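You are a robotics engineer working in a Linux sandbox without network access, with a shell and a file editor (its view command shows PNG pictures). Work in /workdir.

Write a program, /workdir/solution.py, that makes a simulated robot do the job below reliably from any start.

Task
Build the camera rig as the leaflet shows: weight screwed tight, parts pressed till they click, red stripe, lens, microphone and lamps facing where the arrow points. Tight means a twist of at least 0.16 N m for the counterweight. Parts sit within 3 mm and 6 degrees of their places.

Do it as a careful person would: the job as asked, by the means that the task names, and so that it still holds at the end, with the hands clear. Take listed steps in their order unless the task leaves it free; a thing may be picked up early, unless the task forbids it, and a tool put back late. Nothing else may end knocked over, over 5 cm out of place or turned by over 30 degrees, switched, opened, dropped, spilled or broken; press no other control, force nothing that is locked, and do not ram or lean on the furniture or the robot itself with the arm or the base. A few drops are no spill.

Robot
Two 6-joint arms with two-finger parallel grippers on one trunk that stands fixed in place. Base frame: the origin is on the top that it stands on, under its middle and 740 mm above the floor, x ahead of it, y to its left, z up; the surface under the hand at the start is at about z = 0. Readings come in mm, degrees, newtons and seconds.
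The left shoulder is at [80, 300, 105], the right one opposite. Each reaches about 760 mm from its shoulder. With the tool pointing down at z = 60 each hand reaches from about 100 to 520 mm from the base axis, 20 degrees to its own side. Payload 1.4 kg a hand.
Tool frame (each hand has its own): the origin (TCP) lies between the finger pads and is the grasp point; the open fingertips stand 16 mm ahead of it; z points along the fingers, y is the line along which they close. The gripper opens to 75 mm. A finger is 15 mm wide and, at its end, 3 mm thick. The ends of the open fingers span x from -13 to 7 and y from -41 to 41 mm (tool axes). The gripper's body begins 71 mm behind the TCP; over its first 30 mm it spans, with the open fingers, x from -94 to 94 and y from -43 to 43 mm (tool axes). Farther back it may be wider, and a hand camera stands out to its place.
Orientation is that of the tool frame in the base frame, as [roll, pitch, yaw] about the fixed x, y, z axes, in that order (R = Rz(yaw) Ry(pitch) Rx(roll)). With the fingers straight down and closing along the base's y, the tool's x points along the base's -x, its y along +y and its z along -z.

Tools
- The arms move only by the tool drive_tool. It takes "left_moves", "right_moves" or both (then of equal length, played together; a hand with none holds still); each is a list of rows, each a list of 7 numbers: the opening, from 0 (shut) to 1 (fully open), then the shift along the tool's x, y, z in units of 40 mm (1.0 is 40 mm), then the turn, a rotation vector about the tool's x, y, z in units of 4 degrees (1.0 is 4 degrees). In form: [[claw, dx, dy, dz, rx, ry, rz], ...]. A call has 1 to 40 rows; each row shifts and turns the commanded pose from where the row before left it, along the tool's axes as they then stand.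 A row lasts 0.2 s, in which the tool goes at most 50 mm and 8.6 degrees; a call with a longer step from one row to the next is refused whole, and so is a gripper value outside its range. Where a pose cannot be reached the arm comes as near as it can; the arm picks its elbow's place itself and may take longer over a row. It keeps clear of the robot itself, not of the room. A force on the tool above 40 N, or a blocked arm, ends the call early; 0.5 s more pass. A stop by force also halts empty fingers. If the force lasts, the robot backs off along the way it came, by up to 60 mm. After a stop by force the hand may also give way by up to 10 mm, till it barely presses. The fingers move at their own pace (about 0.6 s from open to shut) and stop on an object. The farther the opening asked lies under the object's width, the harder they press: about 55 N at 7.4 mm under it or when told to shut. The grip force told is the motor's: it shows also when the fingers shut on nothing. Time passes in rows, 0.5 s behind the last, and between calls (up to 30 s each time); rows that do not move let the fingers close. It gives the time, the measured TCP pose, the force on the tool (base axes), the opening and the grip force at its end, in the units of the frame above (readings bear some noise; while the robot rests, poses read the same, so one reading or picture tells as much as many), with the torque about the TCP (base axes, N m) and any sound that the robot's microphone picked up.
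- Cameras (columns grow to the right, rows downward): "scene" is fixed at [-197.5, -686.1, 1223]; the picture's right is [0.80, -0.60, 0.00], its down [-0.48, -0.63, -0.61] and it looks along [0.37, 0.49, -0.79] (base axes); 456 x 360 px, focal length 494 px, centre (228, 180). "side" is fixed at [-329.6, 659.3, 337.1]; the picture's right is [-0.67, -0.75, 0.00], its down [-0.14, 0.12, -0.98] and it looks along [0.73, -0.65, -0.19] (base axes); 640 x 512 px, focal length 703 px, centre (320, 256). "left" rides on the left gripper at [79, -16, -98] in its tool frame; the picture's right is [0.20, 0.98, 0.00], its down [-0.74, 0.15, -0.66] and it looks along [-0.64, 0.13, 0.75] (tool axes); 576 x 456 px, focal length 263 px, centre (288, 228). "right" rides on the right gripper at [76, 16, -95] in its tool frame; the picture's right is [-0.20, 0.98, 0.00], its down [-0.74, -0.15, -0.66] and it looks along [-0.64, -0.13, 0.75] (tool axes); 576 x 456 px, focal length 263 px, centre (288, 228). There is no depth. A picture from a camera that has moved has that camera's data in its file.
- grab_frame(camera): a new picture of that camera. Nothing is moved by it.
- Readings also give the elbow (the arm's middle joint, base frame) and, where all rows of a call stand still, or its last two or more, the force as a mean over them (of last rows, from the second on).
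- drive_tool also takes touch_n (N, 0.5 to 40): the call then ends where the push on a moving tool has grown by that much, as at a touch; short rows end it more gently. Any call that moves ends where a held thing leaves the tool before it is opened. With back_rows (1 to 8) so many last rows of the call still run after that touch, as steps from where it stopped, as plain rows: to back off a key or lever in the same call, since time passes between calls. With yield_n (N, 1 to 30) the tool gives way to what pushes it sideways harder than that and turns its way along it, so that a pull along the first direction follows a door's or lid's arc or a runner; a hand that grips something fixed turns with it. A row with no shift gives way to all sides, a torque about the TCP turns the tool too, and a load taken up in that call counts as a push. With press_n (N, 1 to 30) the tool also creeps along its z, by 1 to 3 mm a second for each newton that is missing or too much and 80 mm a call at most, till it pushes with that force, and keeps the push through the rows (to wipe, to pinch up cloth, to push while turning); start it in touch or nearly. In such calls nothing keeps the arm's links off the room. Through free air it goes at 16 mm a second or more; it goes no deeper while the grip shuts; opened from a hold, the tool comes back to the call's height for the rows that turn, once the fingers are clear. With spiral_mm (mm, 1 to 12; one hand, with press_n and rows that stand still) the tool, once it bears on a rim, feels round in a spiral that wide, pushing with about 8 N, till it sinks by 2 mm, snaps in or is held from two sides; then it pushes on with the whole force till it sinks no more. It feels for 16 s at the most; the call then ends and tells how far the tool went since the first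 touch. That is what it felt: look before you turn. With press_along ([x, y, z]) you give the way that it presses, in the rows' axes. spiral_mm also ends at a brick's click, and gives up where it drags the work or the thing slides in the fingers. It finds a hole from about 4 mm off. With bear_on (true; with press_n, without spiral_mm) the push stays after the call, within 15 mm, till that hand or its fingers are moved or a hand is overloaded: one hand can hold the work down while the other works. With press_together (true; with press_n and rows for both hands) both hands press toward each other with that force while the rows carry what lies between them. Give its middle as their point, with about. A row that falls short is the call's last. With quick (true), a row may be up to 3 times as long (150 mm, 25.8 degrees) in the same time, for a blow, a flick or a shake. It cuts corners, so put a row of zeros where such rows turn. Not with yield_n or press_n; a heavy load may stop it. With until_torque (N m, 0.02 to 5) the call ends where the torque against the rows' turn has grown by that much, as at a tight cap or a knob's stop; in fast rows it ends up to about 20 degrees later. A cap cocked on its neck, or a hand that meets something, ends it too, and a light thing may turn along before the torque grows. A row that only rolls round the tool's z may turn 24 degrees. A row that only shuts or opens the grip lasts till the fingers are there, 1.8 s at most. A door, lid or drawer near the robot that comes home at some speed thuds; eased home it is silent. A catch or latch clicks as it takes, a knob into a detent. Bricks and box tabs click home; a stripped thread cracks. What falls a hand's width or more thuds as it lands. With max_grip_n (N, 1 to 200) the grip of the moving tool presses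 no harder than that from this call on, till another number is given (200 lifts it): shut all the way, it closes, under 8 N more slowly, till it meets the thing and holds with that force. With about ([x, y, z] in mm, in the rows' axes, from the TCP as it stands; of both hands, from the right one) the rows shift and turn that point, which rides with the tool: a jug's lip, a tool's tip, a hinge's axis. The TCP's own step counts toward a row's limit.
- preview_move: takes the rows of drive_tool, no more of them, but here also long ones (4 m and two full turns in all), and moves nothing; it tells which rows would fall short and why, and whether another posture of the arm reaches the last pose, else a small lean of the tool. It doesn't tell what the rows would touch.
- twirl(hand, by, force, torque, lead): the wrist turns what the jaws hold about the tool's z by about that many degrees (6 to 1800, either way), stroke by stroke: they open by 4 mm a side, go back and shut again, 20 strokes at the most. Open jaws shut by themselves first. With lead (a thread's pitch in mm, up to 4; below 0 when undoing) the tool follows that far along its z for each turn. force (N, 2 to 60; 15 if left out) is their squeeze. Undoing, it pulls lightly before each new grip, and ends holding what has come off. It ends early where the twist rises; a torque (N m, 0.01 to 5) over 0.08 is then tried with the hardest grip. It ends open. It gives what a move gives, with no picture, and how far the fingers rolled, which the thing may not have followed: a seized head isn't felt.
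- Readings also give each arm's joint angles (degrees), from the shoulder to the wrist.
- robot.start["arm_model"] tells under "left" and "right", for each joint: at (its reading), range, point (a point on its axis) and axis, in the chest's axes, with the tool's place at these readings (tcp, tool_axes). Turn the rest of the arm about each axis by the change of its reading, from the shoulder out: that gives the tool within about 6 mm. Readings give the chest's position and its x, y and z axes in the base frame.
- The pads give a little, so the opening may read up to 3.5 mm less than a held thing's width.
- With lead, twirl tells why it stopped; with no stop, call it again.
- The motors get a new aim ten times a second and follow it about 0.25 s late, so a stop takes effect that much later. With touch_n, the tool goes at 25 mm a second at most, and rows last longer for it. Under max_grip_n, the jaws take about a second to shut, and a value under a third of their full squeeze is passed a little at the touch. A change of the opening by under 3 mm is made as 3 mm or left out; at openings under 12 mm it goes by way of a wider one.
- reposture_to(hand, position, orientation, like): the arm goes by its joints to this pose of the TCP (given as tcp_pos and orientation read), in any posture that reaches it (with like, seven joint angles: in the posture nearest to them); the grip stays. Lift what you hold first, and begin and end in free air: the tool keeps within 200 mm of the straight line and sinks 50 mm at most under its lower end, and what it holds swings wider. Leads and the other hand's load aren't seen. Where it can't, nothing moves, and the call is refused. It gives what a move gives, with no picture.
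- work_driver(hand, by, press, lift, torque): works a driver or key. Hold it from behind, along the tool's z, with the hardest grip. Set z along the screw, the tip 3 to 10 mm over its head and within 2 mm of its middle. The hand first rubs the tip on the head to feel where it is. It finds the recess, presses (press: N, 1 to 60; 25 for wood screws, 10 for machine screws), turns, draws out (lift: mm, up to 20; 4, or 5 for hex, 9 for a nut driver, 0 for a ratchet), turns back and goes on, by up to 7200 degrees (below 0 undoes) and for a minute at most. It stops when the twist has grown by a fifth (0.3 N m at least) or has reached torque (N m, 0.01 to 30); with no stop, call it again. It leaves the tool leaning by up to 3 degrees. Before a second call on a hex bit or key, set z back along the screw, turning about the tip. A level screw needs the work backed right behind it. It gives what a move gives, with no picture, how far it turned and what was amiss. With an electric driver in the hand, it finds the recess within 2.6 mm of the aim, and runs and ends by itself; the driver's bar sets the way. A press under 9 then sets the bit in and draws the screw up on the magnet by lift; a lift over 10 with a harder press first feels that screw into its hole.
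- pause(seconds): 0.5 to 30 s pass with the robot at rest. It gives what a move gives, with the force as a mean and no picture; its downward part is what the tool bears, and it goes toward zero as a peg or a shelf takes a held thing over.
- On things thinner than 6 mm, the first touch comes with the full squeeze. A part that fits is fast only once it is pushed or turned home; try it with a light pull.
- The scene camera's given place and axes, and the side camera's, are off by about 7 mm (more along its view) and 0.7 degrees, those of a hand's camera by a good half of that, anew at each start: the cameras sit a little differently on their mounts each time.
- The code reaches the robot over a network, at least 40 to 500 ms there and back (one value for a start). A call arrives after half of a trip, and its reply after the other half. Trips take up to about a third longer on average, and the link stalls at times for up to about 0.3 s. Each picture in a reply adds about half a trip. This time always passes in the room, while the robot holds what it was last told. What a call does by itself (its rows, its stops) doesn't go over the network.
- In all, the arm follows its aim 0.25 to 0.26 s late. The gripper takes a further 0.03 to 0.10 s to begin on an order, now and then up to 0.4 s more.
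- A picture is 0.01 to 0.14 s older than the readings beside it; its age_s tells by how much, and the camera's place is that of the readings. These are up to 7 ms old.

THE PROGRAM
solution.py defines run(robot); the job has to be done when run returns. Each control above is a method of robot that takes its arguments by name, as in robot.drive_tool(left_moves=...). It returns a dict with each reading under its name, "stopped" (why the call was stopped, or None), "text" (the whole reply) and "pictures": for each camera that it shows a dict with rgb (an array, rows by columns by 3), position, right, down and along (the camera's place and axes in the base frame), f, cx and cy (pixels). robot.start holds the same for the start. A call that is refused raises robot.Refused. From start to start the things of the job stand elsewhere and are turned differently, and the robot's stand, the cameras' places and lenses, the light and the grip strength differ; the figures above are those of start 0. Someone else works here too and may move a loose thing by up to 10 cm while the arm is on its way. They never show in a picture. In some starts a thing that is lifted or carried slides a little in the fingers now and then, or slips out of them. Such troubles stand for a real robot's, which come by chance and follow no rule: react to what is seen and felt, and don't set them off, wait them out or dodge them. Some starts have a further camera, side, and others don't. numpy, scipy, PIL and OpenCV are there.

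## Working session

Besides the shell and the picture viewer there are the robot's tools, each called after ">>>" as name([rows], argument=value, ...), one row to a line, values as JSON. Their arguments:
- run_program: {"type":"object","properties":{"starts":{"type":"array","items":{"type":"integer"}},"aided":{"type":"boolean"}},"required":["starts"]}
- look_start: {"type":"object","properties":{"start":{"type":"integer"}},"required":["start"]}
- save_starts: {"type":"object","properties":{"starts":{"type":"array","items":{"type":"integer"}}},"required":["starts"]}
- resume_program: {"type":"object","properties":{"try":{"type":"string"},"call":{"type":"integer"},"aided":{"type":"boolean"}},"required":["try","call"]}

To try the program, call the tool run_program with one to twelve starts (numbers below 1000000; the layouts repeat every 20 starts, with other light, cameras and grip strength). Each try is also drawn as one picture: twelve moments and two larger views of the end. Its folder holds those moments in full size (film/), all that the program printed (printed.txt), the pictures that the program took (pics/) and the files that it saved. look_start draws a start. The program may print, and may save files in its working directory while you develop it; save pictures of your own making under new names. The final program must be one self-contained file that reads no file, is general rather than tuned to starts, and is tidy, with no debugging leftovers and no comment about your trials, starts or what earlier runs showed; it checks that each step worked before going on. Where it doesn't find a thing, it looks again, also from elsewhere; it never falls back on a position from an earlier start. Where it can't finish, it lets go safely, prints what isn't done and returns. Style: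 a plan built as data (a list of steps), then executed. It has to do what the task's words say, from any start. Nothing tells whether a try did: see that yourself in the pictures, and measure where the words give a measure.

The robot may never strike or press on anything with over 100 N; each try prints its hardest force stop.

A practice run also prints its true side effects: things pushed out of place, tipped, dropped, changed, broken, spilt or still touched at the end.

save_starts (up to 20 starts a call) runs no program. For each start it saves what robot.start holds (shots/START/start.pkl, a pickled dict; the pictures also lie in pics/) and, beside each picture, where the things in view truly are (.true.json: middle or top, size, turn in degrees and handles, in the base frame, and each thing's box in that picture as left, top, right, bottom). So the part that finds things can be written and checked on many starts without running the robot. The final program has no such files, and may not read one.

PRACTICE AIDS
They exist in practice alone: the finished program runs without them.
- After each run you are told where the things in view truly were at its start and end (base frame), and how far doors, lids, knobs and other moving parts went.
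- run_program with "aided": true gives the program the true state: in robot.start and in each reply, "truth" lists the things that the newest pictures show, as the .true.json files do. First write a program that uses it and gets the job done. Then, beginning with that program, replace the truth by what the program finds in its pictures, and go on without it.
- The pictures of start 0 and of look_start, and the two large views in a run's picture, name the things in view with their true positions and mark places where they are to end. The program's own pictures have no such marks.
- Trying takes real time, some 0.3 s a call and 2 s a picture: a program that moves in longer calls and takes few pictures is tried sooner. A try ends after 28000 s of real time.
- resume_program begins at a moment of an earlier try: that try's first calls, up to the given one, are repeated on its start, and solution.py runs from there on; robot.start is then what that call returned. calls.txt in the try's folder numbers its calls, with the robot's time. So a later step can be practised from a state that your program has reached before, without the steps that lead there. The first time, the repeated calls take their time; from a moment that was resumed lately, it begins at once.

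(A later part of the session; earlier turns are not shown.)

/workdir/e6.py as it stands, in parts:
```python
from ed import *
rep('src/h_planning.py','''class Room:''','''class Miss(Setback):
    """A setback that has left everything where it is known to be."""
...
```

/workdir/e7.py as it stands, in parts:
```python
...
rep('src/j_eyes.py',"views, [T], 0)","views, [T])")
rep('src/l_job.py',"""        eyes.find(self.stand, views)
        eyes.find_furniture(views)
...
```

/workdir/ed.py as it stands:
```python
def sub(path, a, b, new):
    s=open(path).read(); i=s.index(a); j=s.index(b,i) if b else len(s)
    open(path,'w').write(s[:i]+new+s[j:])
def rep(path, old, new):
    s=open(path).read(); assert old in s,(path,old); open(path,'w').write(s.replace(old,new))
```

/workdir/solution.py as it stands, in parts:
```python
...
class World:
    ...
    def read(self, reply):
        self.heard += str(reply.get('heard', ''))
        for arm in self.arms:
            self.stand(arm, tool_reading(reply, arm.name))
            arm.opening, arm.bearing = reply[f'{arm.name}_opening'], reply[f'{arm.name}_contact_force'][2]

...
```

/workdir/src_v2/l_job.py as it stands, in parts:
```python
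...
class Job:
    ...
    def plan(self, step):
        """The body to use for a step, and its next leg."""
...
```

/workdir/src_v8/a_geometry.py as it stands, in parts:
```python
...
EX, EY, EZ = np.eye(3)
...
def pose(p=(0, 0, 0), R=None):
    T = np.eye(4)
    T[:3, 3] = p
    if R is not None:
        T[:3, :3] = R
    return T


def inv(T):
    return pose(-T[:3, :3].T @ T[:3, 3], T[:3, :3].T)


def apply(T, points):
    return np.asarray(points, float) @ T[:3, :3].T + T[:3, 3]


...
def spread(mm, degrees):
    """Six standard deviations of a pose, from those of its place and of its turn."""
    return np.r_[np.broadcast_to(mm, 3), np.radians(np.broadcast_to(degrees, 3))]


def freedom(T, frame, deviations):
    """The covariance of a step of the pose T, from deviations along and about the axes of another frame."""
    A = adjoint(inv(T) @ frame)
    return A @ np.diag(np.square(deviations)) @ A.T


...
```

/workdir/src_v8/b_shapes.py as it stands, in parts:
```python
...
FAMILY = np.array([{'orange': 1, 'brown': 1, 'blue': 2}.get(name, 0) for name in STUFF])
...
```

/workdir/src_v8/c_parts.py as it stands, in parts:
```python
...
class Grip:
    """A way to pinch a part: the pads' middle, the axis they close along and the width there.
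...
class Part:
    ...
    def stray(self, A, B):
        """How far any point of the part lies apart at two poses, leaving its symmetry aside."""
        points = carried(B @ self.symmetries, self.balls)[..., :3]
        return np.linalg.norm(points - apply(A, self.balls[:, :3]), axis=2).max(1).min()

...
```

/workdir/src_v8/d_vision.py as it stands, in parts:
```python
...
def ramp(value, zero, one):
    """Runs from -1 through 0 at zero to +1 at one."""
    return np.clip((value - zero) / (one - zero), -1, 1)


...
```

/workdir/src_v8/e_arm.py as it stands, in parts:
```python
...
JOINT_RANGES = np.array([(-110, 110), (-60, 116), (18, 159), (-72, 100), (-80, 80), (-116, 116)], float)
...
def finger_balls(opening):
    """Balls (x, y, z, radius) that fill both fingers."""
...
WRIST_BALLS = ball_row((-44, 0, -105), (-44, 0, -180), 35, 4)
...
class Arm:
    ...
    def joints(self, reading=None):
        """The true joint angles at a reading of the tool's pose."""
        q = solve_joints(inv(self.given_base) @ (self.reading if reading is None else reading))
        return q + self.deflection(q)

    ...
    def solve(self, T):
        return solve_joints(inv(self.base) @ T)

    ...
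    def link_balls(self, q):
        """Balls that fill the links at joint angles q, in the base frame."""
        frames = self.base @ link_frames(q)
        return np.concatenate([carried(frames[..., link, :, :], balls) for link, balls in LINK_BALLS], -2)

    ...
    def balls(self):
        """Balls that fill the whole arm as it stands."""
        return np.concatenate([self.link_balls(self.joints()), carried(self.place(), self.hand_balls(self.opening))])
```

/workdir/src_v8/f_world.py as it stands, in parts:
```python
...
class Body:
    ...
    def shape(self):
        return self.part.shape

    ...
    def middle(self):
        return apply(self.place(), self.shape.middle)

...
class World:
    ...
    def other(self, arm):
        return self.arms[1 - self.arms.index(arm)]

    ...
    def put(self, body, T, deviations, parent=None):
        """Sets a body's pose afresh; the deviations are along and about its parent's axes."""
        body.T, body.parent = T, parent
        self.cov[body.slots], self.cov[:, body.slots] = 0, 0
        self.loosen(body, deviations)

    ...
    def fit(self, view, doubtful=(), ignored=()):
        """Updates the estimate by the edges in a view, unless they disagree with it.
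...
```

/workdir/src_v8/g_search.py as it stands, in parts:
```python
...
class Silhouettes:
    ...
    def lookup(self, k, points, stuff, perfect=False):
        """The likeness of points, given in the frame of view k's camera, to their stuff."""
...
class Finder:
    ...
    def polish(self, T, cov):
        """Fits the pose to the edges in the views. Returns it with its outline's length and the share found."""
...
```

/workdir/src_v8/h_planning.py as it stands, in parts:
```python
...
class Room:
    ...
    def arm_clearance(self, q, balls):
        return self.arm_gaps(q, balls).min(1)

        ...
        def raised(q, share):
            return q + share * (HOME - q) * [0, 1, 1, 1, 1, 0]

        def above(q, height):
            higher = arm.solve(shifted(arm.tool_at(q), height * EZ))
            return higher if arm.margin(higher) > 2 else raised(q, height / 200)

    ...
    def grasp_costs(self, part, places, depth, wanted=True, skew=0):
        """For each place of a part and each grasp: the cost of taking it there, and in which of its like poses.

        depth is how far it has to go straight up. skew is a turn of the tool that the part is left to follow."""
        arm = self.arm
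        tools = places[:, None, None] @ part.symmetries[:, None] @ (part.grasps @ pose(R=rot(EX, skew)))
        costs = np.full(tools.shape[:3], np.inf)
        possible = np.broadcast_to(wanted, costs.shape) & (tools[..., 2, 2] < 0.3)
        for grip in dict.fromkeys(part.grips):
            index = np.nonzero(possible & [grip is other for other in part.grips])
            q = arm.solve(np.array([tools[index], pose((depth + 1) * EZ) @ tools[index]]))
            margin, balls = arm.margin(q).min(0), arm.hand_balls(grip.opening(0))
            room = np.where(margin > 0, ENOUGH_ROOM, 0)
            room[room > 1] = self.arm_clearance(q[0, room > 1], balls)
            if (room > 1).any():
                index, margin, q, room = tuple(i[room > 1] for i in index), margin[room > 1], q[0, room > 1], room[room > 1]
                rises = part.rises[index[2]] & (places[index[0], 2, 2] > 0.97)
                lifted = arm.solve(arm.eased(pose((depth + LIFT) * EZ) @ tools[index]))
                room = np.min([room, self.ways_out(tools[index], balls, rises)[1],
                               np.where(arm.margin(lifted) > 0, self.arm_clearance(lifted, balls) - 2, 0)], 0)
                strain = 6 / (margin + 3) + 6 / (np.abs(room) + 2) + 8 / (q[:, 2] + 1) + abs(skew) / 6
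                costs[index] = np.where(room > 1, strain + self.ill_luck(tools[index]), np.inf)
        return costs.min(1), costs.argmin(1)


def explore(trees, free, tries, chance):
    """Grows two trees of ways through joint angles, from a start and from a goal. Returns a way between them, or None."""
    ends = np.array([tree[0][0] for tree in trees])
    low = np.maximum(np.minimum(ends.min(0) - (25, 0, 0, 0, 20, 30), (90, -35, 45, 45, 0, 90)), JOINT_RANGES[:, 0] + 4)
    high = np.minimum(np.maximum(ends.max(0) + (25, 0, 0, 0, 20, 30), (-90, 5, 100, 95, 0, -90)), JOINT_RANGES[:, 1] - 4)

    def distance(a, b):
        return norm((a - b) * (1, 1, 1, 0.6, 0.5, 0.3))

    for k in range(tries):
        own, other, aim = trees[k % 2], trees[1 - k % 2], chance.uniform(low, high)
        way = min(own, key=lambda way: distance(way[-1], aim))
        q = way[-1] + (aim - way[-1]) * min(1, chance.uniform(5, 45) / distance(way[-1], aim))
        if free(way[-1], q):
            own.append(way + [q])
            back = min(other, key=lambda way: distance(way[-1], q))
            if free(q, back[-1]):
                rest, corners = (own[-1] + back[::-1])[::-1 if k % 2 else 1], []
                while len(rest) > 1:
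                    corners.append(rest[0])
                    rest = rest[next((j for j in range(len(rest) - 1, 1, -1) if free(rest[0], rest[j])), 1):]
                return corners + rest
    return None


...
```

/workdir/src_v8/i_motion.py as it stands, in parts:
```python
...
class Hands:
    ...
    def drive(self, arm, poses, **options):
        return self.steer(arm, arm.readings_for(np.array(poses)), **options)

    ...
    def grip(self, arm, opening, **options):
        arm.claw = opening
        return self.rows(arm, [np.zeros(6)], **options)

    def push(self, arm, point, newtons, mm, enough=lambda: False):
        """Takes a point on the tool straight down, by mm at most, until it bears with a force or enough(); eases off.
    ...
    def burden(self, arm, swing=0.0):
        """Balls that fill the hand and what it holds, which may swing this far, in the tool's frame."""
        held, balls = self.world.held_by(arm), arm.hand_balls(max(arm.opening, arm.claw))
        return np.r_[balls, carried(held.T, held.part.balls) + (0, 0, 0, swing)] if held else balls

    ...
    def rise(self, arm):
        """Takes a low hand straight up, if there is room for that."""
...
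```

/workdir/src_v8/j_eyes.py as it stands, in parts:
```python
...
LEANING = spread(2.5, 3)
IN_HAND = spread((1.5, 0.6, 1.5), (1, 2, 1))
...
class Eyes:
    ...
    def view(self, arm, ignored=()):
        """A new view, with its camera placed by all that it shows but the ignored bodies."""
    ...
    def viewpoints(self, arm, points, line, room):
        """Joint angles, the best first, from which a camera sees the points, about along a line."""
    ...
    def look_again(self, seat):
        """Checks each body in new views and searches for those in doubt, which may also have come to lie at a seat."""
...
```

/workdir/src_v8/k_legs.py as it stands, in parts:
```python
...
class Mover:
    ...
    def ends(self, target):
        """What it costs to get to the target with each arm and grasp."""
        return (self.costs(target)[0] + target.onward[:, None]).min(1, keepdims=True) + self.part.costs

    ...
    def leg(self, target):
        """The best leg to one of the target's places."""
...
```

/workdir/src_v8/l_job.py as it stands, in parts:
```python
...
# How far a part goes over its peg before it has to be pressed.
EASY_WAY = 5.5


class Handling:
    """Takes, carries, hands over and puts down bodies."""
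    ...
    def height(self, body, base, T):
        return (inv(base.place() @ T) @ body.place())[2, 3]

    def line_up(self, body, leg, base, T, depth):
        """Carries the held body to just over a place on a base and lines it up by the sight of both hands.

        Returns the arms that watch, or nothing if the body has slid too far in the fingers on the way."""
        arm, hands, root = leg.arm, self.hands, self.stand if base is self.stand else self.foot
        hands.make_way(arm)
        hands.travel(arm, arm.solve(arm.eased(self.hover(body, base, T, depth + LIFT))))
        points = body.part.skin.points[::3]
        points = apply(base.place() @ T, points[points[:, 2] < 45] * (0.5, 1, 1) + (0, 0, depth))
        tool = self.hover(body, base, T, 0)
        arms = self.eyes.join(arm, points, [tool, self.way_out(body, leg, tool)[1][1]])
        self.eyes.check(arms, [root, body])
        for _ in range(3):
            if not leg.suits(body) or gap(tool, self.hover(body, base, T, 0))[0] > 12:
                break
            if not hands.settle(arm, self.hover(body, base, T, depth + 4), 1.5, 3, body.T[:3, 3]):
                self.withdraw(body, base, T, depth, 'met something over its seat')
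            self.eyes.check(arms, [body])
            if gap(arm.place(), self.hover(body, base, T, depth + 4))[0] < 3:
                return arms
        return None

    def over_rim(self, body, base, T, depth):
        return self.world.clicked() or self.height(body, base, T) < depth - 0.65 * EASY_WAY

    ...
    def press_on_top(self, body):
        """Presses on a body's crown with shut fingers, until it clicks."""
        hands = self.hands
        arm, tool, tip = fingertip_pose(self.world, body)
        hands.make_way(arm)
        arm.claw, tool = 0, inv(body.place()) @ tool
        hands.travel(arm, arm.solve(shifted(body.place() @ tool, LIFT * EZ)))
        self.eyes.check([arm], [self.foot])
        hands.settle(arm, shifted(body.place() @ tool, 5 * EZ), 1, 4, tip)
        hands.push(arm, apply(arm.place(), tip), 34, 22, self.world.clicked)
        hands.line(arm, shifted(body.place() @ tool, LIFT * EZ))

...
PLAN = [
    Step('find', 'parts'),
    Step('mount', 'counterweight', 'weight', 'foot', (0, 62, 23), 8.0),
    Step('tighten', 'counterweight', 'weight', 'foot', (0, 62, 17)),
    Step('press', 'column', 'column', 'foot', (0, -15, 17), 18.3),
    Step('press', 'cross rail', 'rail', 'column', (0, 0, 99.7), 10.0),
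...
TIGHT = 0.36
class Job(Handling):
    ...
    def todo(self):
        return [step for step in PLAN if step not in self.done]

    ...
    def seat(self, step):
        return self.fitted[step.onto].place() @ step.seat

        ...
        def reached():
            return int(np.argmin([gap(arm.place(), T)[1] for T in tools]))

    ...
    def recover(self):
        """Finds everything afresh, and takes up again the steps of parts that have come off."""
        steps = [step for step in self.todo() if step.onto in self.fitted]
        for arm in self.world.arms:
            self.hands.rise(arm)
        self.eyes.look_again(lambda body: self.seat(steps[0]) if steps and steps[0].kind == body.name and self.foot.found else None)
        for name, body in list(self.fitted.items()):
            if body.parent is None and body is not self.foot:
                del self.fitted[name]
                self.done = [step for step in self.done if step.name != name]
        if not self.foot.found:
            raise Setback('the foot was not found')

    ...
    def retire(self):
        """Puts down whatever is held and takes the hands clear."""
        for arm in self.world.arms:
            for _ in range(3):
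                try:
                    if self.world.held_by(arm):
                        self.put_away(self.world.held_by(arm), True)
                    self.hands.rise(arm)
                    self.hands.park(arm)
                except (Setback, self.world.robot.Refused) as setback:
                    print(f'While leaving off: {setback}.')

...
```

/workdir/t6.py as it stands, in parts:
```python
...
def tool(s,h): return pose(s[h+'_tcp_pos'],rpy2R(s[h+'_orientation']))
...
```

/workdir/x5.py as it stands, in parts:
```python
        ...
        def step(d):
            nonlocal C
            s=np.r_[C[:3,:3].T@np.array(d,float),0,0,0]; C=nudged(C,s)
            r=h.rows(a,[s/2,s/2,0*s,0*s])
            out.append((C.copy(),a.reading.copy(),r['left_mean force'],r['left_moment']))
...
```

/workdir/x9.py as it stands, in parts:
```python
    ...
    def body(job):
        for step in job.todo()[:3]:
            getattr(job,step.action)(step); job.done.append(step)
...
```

View /workdir/v/a.png

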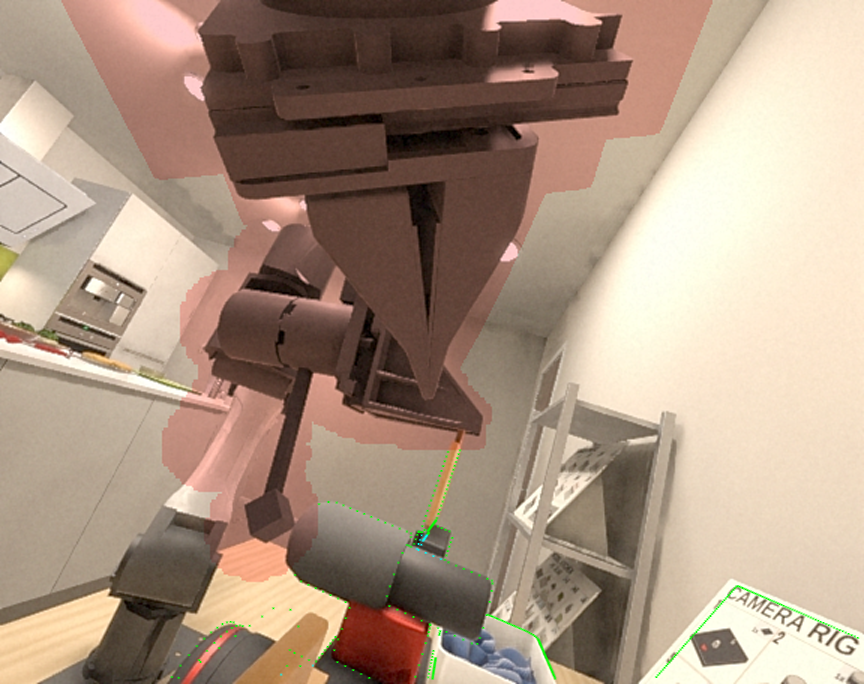

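```bash
cd /workdir; python - <<'EOF'
from ed import *
rep('src/l_job.py',"* (0.5, 1, 1) + (0, 0, depth))","* (0.5, 1, 1) + (0, 0, min(depth, 25)))")
EOF
bash tr.sh 023_start195 168 180 170 | grep -v " look "; echo ...; bash tr.sh 023_start195 218 308 170 | grep -v " look \|^WORLD" | awk '/LEG|SETB|CHECK rail|ENTER|spiral|o 0.0 .*thud|heard|STOP/' | cut -c1-170
```

```text
 CHECK foot moved [-0.3,-0.3,0.1,-0.0,-0.0,0.1] est [317.7,-68.1,27.1,-0.1,0.1,-89.9] true [318.0,-70.0,28.0] y -90.0 t 0
CHECKPOINT #169
STEP press cross rail #169
 LEG take rail right grip 0 tilt 15 cost 3.7 last #169
 #170 l 26 [230.6,504.7,235.6] F [2.1,1.3,1.9] o 0.0 {rail 472 -101 24 y101 t0} 
 #171 r 19 [469.2,-84.7,88.6] F [2.4,2.5,1.0] o 40.6 {rail 472 -101 24 y101 t0} 
 CHECK rail moved [0.0,0.0,0.0,0.0,-0.0,0.0] est [472.6,-99.0,23.9,0.0,0.1,100.7] true [472.0,-101.0,24.0] y 101.0 t 0
 #173 r 6 [469.9,-94.0,53.8] F [1.0,1.2,1.8] o 40.6 {rail 472 -101 24 y101 t0} 
 #174 r 6 [472.3,-99.9,34.6] F [-4.3,-1.6,-1.4] o 40.6 {rail 472 -101 24 y101 t0} 
 #175 r 1 [472.1,-99.3,33.8] F [5.4,2.6,1.3] o 40.6 {rail 472 -101 24 y101 t0} 
 #176 r 1 {'max_grip_n': 200} [470.9,-99.0,33.5] F [3.01,1.51,1.07] o 29.7 M [0.08,0.04,0.01] {rail 473 -101 24 y101 t0} 
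 #177 r 4 [471.6,-99.7,57.1] F [0.9,0.1,-1.8] o 30.2 {rail 471 -101 24 y102 t0} 
 CHECK rail moved [-0.9,-0.1,-16.2,-0.5,-1.5,0.1] est [474.3,-100.8,31.0,-2.4,-2.0,101.1] true [471.0,-101.0,24.0] y 102.0 t 0
 LEG put_away rail #178
 LEG put_down rail right grip 0 tilt 17 cost 0.8 #178
 #179 r 40 [471.7,-100.0,59.5] F [3.9,2.1,0.5] o 0.0 STOP 1: the held thing left the tool {rail 471 -101 24 y102 t0} 
SETBACK #179 Setback('the rail slipped out of the fingers')
RECOVER #179 ['rail']
 #180 r 7 [472.8,-100.6,158.9] F [3.7,1.9,0.8] o 0.0 {rail 471 -101 24 y102 t0} 
...
 LEG take rail right grip 0 tilt 15 cost 3.7 last #225
 CHECK rail moved [-0.7,0.3,-0.0,-0.0,-0.0,0.1] est [472.1,-99.6,24.0,-0.0,-0.0,101.7] true [471.0,-101.0,24.0] y 102.0 t 0
 CHECK rail moved [-0.6,-0.2,-0.8,-0.4,0.2,0.0] est [472.6,-100.9,44.8,-2.0,-0.5,101.9] true [472.0,-101.0,46.0] y 102.0 t 2
 LEG line_up rail right grip 0 tilt 15 cost 3.7 last #232
 CHECK rail moved [-0.9,0.1,-1.1,-0.0,-0.0,-0.0] est [301.2,-66.7,174.4,0.4,-0.4,-89.6] true [301.0,-71.0,173.0] y -90.0 t 1
 CHECK rail moved [-0.4,-0.2,-0.5,-1.1,-0.0,0.0] est [303.2,-67.2,154.4,-1.5,-0.2,-89.3] true [302.0,-71.0,154.0] y -90.0 t 0
 #243 r 6 {'press_n': 8,'spiral_mm': 7} [299.9,-73.8,162.7] F [-0.03,-0.55,8.6] o 29.4 M [0.07,-0.04,-0.01] went: [-1.5,-0.2,0.5] {rail 302 -73 152 y-90 t6} 
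 CHECK rail moved [1.2,0.1,-0.0,-0.1,-0.2,-0.6] est [296.9,-67.5,150.7,2.8,-0.4,-90.0] true [296.0,-71.0,150.0] y -90.0 t 4
 ENTERED [-0.3,-5.7,9.7,2.9,-0.2,-0.5] of 10.0
 CHECK rail moved [0.3,-0.0,-0.0,-0.0,0.1,0.1] est [296.9,-67.8,150.7,2.7,-0.2,-89.9] true [296.0,-71.0,150.0] y -90.0 t 4
 CHECK rail moved [0.2,-0.2,0.0,-0.1,0.0,0.1] est [291.8,-66.4,174.8,0.8,0.1,-90.0] true [291.0,-69.0,174.0] y -90.0 t 2
SETBACK #251 Miss('the rail did not go over its peg')
 LEG put_away rail #251
 LEG put_down rail right grip 0 tilt 15 cost 1.3 #251
 CHECK rail moved [0.1,-0.1,-0.1,0.0,0.0,0.1] est [165.3,-94.5,36.5,0.4,-0.0,-91.8] true [165.0,-98.0,37.0] y -92.0 t 2
 CHECK rail moved [-0.6,0.7,-0.0,-0.0,-0.0,0.2] est [165.2,-94.0,13.7,-0.0,-0.0,-91.7] true [165.0,-98.0,14.0] y -92.0 t 0
 LEG take rail left grip 0 tilt 30 cost 3.0 last #300
 CHECK rail moved [-0.0,-0.1,-0.0,-0.0,0.0,-0.0] est [164.5,-95.5,13.8,-0.0,-0.0,-91.7] true [165.0,-98.0,14.0] y -92.0 t 0
 #308 l 4 [165.2,-99.5,53.0] F [-1.4,-0.6,-2.3] o 0.0 STOP 4: the held thing left the tool {rail 164 -95 14 y-91 t0} 
SETBACK #308 Setback('the rail slipped out of the fingers')
```

```bash
cd /workdir; grep -h -o "heard: [a-z ,]*" runs/02[13]_*/trace.txt | sort | uniq -c; grep -H "thud" runs/02[13]_*/trace.txt | cut -c1-200; awk 'length>120' src/*.py | wc -l; awk '{ if (length>m) m=length } END {print m}' src/*.py; sed -n 1,12p src/a_geometry.py; which pyflakes flake8 pylint ruff black 2>/dev/null; python -c "import pyflakes" 2>&1
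```

```text
     11 heard: snap 
    103 heard: snap  
27
139
import copy
import itertools

import cv2
import numpy as np
from scipy import ndimage
from scipy.spatial.transform import Rotation

# ---------------------------------------------------------------- geometry

EX, EY, EZ = np.eye(3)

Traceback (most recent call last):
  File "<string>", line 1, in <module>
    import pyflakes
ModuleNotFoundError: No module named 'pyflakes'
```

```bash
cd /workdir; awk 'length>120 {print FILENAME":"FNR": "$0}' src/*.py | sed 's#src/##'
```

```text
c_parts.py:53:         for opening, back in ((grip.width + 5, 0), *((grip.opening(room), back) for room in (0, 20) for back in (15, 35))):
c_parts.py:141:                        [Grip((0, 0, 67), EY, 4, shallow=(0, 4), step=7.5), Grip((0, 0, 68), EX, 23.4, shallow=(4, 8), step=7.5),
d_vision.py:27:     maps = {'white': white, 'black': dark, 'mirror': 0.3 * dark, 'red': 4 * cv2.dilate(np.maximum(red, -0.3), np.ones((3, 3))),
d_vision.py:30:             'steel': 0.7 * np.minimum(grey, steel), 'plastic': np.maximum(np.minimum(ramp(hue, 0.22, 0.15), ramp(high, 0.22, 0.3)), cloth),
e_arm.py:101:         [finger_balls(opening), WRIST_BALLS, [(-80, 0, -95, 22)], np.c_[cameras + (9, 0, -9), np.full(len(cameras), 24)]]
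f_world.py:141:         view.robot = np.concatenate([arm.link_balls(arm.joints())[:-3]] + [a.balls() for a in self.arms if a is not arm])
g_search.py:25:                     cv2.fillConvexPoly(masks[FAMILY[shape.stuff[k]]], cv2.convexHull(pixels[ahead & (shape.owner == k)]), 1)
g_search.py:48:             near = np.flatnonzero((np.abs(middle[:, :2]) - radius < (middle[:, 2:] + radius) * view.centre / view.f).all(1))
g_search.py:55:                 gain -= areas.sum(1) * np.maximum(self.lookup(k, skin.halos[facing] @ turn + shift, skin.main), 0).mean(1)
g_search.py:117:         """The poses, raised or lowered until the part lies on the table, the board or the foot, or at most this far above."""
g_search.py:140:         """Betters the poses by random steps of these scales, from ever fewer parents. Returns them with their scores."""
g_search.py:277:             return self.polish(T, freedom(T, pose(apply(T, self.part.shape.middle)), spread((4, 4, 0.01), (0.3, 0.3, 4))))
g_search.py:302:             if merit < 1.3 * rough and not (merit > 0 and not self.part.exact) and not (merit > 0.6 * rough and fit[2] > 0.88):
h_planning.py:113:         options += [[above(start, 70), raised(start, share), raised(goal, share), above(goal, 70)] for share in (0.7, 1)]
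h_planning.py:168:                 index, margin, q, room = tuple(i[room > 1] for i in index), margin[room > 1], q[0, room > 1], room[room > 1]
h_planning.py:179:     """Grows two trees of ways through joint angles, from a start and from a goal. Returns a way between them, or None."""
h_planning.py:182:     high = np.minimum(np.maximum(ends.max(0) + (25, 0, 0, 0, 20, 30), (-90, 5, 100, 95, 0, -90)), JOINT_RANGES[:, 1] - 4)
j_eyes.py:45:         found, length, share = finder.near(T, freedom(T, body.parent.place() if body.held else pose(body.middle()), deviations))
j_eyes.py:50:             self.world.put(body, body.T @ inv(T) @ found, IN_HAND if body.held else np.minimum(deviations, LEANING), body.parent)
j_eyes.py:134:                 stations = stations[(arm.margin(stations) > 0) & (room.arm_clearance(stations, hands.burden(arm, 30)) > 15)]
j_eyes.py:135:             extra = [self.viewpoints(arm, ring + place * (1, 1, 0), line, room)[:2] for place in places for line in (EX, EY) if not held]
l_job.py:35:         return leg.grip.opening(min(clear[0] + 2, room.arm_clearance(leg.arm.solve(tool[None]), narrow)[0])), stages[:, 0]
l_job.py:394:         if len(brisk) and not self.hands.drive(arm, brisk, until_torque=TIGHT)['stopped'] and len(brisk) == len(tools) - 1:
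l_job.py:437:                 self.hands.push(leg.arm, self.seat(step)[:3, 3], 34, self.height(body, base, step.seat) + 10, world.clicked)
l_job.py:440:                 if not self.over_rim(body, base, step.seat, step.depth) or body.part.stray(body.place(), self.seat(step)) > 22:
l_job.py:474:         self.eyes.look_again(lambda body: self.seat(steps[0]) if steps and steps[0].kind == body.name and self.foot.found else None)
l_job.py:503:         """Goes through the plan. After every other miss the part in hand is put down, and everything is found afresh."""
```

```bash
cd /workdir; sed -n 1,45p src/d_vision.py
```

```text
# ---------------------------------------------------------------- edges in pictures


def ramp(value, zero, one):
    """Runs from -1 through 0 at zero to +1 at one."""
    return np.clip((value - zero) / (one - zero), -1, 1)


def likeness(image):
    """For each stuff and pixel, from -25 (unlike) up: how much the pixel speaks for that stuff."""
    pixels = image[::4, ::4].reshape(-1, 3)
    pale = pixels[pixels[:, 2] >= np.percentile(pixels[:, 2], 88)]
    r, g, b = np.moveaxis(image / np.median(pale, 0).astype(np.float32), 2, 0)
    high, low = np.maximum(np.maximum(r, g), b), np.minimum(np.minimum(r, g), b)
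    hue = (high - low) / (high + 0.1)
    grey = ramp(hue, 0.24, 0.16)
    dark = np.minimum(ramp(high, 0.47, 0.32), np.maximum(grey, ramp(high, 0.25, 0.15)))
    red = np.minimum(ramp((r - g) / (r + 0.1), 0.18, 0.33), ramp((g - b) / (r + 0.1), 0.16, 0.1))
    warmth, yellow = (r - b) / (r + 0.1), ramp((g - b) / (r + 0.1), 0.08, 0.14)
    orange = np.minimum(ramp(warmth, 0.41, 0.48), yellow)
    brown = np.minimum(np.minimum(ramp(warmth, 0.32, 0.38), ramp(warmth, 0.6, 0.5)), yellow)
    white = np.minimum(ramp(high, 0.62, 0.75), ramp(hue, 0.17, 0.11))
    steel = np.interp(high, (0.25, 0.42, 0.68, 0.9, 1.1, 1.2), (-0.7, 1, 1, -0.5, -0.5, 0))
    cloth = np.where((r > g) & (g > b), ramp(hue, 0.44, 0.52), ramp(hue, 0.14, 0.24))
    maps = {'white': white, 'black': dark, 'mirror': 0.3 * dark, 'red': 4 * cv2.dilate(np.maximum(red, -0.3), np.ones((3, 3))),
            'blue': ramp((b - r) / (b + 0.1), 0.15, 0.3), 'orange': orange, 'brown': brown,
            'foam': np.minimum(ramp(high, 0.62, 0.52), grey), 'panel': -0.15 - 0.45 * dark,
            'steel': 0.7 * np.minimum(grey, steel), 'plastic': np.maximum(np.minimum(ramp(hue, 0.22, 0.15), ramp(high, 0.22, 0.3)), cloth),
            'cloth': cloth, 'print': np.where(high > 0.62, white, 0.3 * grey - 0.3)}
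    return np.array([25 * maps.get(name, 0 * r) for name in STUFF]).astype(np.int8)


class View:
    """A picture with the estimated pose of its camera."""

    def __init__(self, picture):
        self.rgb = np.asarray(picture['rgb'], np.uint8)
        self.image = cv2.GaussianBlur(self.rgb.astype(np.float32), (0, 0), 0.7)
        self.f = float(picture['f'])
        self.centre = np.array([picture['cx'], picture['cy']]) - 0.5
        axes = np.array([picture['right'], picture['down'], picture['along']], float).T
        self.T = pose(picture['position'], Rotation.from_matrix(axes).as_matrix())
        self.blind = np.zeros(self.rgb.shape[:2], bool)
```

```bash
cd /workdir; cat > /tmp/e.py <<'EOF'
import sys; sys.path.insert(0,'/workdir')
from ed import *
def r(f,a,b): rep('src/'+f+'.py',a,b)
r('c_parts',"""        for opening, back in ((grip.width + 5, 0), *((grip.opening(room), back) for room in (0, 20) for back in (15, 35))):
""","""        coming = [(grip.opening(room), back) for room in (0, 20) for back in (15, 35)]
        for opening, back in [(grip.width + 5, 0), *coming]:
""")
r('c_parts',"""shallow=(0, 4), step=7.5), Grip((0, 0, 68), EX, 23.4, shallow=(4, 8), step=7.5),
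""","""shallow=(0, 4), step=7.5),
                        Grip((0, 0, 68), EX, 23.4, shallow=(4, 8), step=7.5),
""")
sub('src/d_vision.py',"    maps = {'white'","    return np.array([25","""    plastic = np.minimum(ramp(hue, 0.22, 0.15), ramp(high, 0.22, 0.3))
    maps = {'white': white, 'black': dark, 'mirror': 0.3 * dark, 'orange': orange, 'brown': brown, 'cloth': cloth,
            'red': 4 * cv2.dilate(np.maximum(red, -0.3), np.ones((3, 3))), 'blue': ramp((b - r) / (b + 0.1), 0.15, 0.3),
            'foam': np.minimum(ramp(high, 0.62, 0.52), grey), 'panel': -0.15 - 0.45 * dark,
            'steel': 0.7 * np.minimum(grey, steel), 'plastic': np.maximum(plastic, cloth),
            'print': np.where(high > 0.62, white, 0.3 * grey - 0.3)}
""")
r('e_arm',"""        [finger_balls(opening), WRIST_BALLS, [(-80, 0, -95, 22)], np.c_[cameras + (9, 0, -9), np.full(len(cameras), 24)]]
""","""        [finger_balls(opening), WRIST_BALLS, [(-80, 0, -95, 22)], [(*(camera + (9, 0, -9)), 24) for camera in cameras]]
""")
r('f_world',"""        view.robot = np.concatenate([arm.link_balls(arm.joints())[:-3]] + [a.balls() for a in self.arms if a is not arm])
""","""        view.robot = np.r_[arm.link_balls(arm.joints())[:-3], self.other(arm).balls()]
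""")
r('g_search',"""                    cv2.fillConvexPoly(masks[FAMILY[shape.stuff[k]]], cv2.convexHull(pixels[ahead & (shape.owner == k)]), 1)
""","""                    hull = cv2.convexHull(pixels[ahead & (shape.owner == k)])
                    cv2.fillConvexPoly(masks[FAMILY[shape.stuff[k]]], hull, 1)
""")
r('g_search',"""            near = np.flatnonzero((np.abs(middle[:, :2]) - radius < (middle[:, 2:] + radius) * view.centre / view.f).all(1))
""","""            field = (middle[:, 2:] + radius) * view.centre / view.f
            near = np.flatnonzero((np.abs(middle[:, :2]) - radius < field).all(1))
""")
r('g_search',"""                gain -= areas.sum(1) * np.maximum(self.lookup(k, skin.halos[facing] @ turn + shift, skin.main), 0).mean(1)
""","""                spill = np.maximum(self.lookup(k, skin.halos[facing] @ turn + shift, skin.main), 0)
                gain -= areas.sum(1) * spill.mean(1)
""")
r('g_search',"The poses, raised or lowered until the part lies on the table, the board or the foot, or at most this far above.","The poses at heights that put the part on the table, the board or the foot, or at most this far above.")
r('g_search',"Betters the poses by random steps of these scales, from ever fewer parents. Returns them with their scores.","Betters the poses by random steps of these scales, from ever fewer parents. Returns poses and scores.")
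r('g_search',"""            return self.polish(T, freedom(T, pose(apply(T, self.part.shape.middle)), spread((4, 4, 0.01), (0.3, 0.3, 4))))
""","""            middle = pose(apply(T, self.part.shape.middle))
            return self.polish(T, freedom(T, middle, spread((4, 4, 0.01), (0.3, 0.3, 4))))
""")
r('g_search',"""            if merit < 1.3 * rough and not (merit > 0 and not self.part.exact) and not (merit > 0.6 * rough and fit[2] > 0.88):
""","""            good_enough = (merit > 0 and not self.part.exact) or (merit > 0.6 * rough and fit[2] > 0.88)
            if merit < 1.3 * rough and not good_enough:
""")
r('h_planning',"""raised(goal, share), above(goal, 70)] for share in (0.7, 1)]
""","""raised(goal, share), above(goal, 70)]
                    for share in (0.7, 1)]
""")
r('h_planning',"""            if (room > 1).any():
                index, margin, q, room = tuple(i[room > 1] for i in index), margin[room > 1], q[0, room > 1], room[room > 1]
""","""            clear = room > 1
            if clear.any():
                index, margin, q, room = tuple(i[clear] for i in index), margin[clear], q[0, clear], room[clear]
""")
r('h_planning',"Grows two trees of ways through joint angles, from a start and from a goal. Returns a way between them, or None.","Grows two trees of ways through joint angles, from a start and a goal. Returns a way between them, or None.")
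sub('src/h_planning.py',"    ends = np.array([tree[0][0] for tree in trees])","\n    def distance(","""    ends, beyond = np.array([tree[0][0] for tree in trees]), (25, 0, 0, 0, 20, 30)
    low = np.maximum(np.minimum(ends.min(0) - beyond, (90, -35, 45, 45, 0, 90)), JOINT_RANGES[:, 0] + 4)
    high = np.minimum(np.maximum(ends.max(0) + beyond, (-90, 5, 100, 95, 0, -90)), JOINT_RANGES[:, 1] - 4)
""")
r('j_eyes',"""        found, length, share = finder.near(T, freedom(T, body.parent.place() if body.held else pose(body.middle()), deviations))
""","""        frame = body.parent.place() if body.held else pose(body.middle())
        found, length, share = finder.near(T, freedom(T, frame, deviations))
""")
r('j_eyes',"""            self.world.put(body, body.T @ inv(T) @ found, IN_HAND if body.held else np.minimum(deviations, LEANING), body.parent)
""","""            deviations = IN_HAND if body.held else np.minimum(deviations, LEANING)
            self.world.put(body, body.T @ inv(T) @ found, deviations, body.parent)
""")
r('j_eyes',"""                stations = stations[(arm.margin(stations) > 0) & (room.arm_clearance(stations, hands.burden(arm, 30)) > 15)]
            extra = [self.viewpoints(arm, ring + place * (1, 1, 0), line, room)[:2] for place in places for line in (EX, EY) if not held]
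""","""                clear = room.arm_clearance(stations, hands.burden(arm, 30)) > 15
                stations = stations[clear & (arm.margin(stations) > 0)]
            extra = [self.viewpoints(arm, ring + place * (1, 1, 0), line, room)[:2]
                     for place in places for line in (EX, EY) if not held]
""")
r('l_job',"""        return leg.grip.opening(min(clear[0] + 2, room.arm_clearance(leg.arm.solve(tool[None]), narrow)[0])), stages[:, 0]
""","""        beside = room.arm_clearance(leg.arm.solve(tool[None]), narrow)
        return leg.grip.opening(min(clear[0] + 2, beside[0])), stages[:, 0]
""")
r('l_job',"""        if len(brisk) and not self.hands.drive(arm, brisk, until_torque=TIGHT)['stopped'] and len(brisk) == len(tools) - 1:
            return reached(), False
""","""        ran_free = len(brisk) and not self.hands.drive(arm, brisk, until_torque=TIGHT)['stopped']
        if ran_free and len(brisk) == len(tools) - 1:
            return reached(), False
""")
r('l_job',"""                self.hands.push(leg.arm, self.seat(step)[:3, 3], 34, self.height(body, base, step.seat) + 10, world.clicked)
""","""                way = self.height(body, base, step.seat) + 10
                self.hands.push(leg.arm, self.seat(step)[:3, 3], PRESS, way, world.clicked)
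""")
r('l_job',"hands.push(arm, apply(arm.place(), tip), 34, 22, self.world.clicked)","hands.push(arm, apply(arm.place(), tip), PRESS, 22, self.world.clicked)")
r('l_job',"EASY_WAY = 5.5\n","EASY_WAY = 5.5\n# The most force (N) that a part is pressed home with.\nPRESS = 34.0\n")
r('l_job',"""                if not self.over_rim(body, base, step.seat, step.depth) or body.part.stray(body.place(), self.seat(step)) > 22:
""","""                askew = body.part.stray(body.place(), self.seat(step)) > 22
                if askew or not self.over_rim(body, base, step.seat, step.depth):
""")
r('l_job',"""        steps = [step for step in self.todo() if step.onto in self.fitted]
        for arm in self.world.arms:
            self.hands.rise(arm)
        self.eyes.look_again(lambda body: self.seat(steps[0]) if steps and steps[0].kind == body.name and self.foot.found else None)
""","""        def seat(body):
            return self.seat(steps[0]) if steps and steps[0].kind == body.name and self.foot.found else None

        steps = [step for step in self.todo() if step.onto in self.fitted]
        for arm in self.world.arms:
            self.hands.rise(arm)
        self.eyes.look_again(seat)
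""")
r('l_job',"Goes through the plan. After every other miss the part in hand is put down, and everything is found afresh.","Goes through the plan. After every other miss the part in hand is put down, and all is found afresh.")
EOF
python /tmp/e.py; awk 'length>120 {print FILENAME":"FNR": "$0}' src/*.py; grep -n "class Setback" -A8 src/h_planning.py
```

```text
22:class Setback(Exception):
23-    """Something went otherwise than planned, and the step is to be taken up afresh."""
24-
25-
26-class Miss(Setback):
27-    """A setback that has left everything where it is known to be."""
28-
29-
30-class Room:
```

```bash
cd /workdir; cat > /tmp/e.py <<'EOF'
import sys; sys.path.insert(0,'/workdir')
from ed import *
rep('src/l_job.py',"                except (Setback, self.world.robot.Refused) as setback:\n                    print(f'While","                except Exception as setback:\n                    print(f'While")
rep('src/l_job.py',"            except (Setback, self.world.robot.Refused) as setback:\n","            except Exception as setback:  # A refused call or a failed reckoning is met like any other setback.\n")
s=open('src/a_geometry.py').read()
open('src/a_geometry.py','w').write('''"""Builds the camera rig with two arms, by the sight of the hands' cameras.

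Models of the things on the table are matched to the pictures, by colour first and then by their edges. One filter
estimates where they are, together with how the soft arms differ from their readings. PLAN lists the steps of the
leaflet; Job plans grasps and ways for each, carries it out, checks it, and takes it up afresh after a setback.
Lengths are in mm, and a pose is a 4 x 4 matrix.
"""
'''+s)
EOF
python /tmp/e.py; . ./sets.sh; time python t23.py 0 4; bash build.sh x6.py; python -c "import ast;ast.parse(open('solution.py').read())"; rm -rf src_v8; cp -r src src_v8
```

```text
0 363 718 77
4 411 808 107
real	3m31.365s
user	3m22.081s
sys	0m9.212s
```

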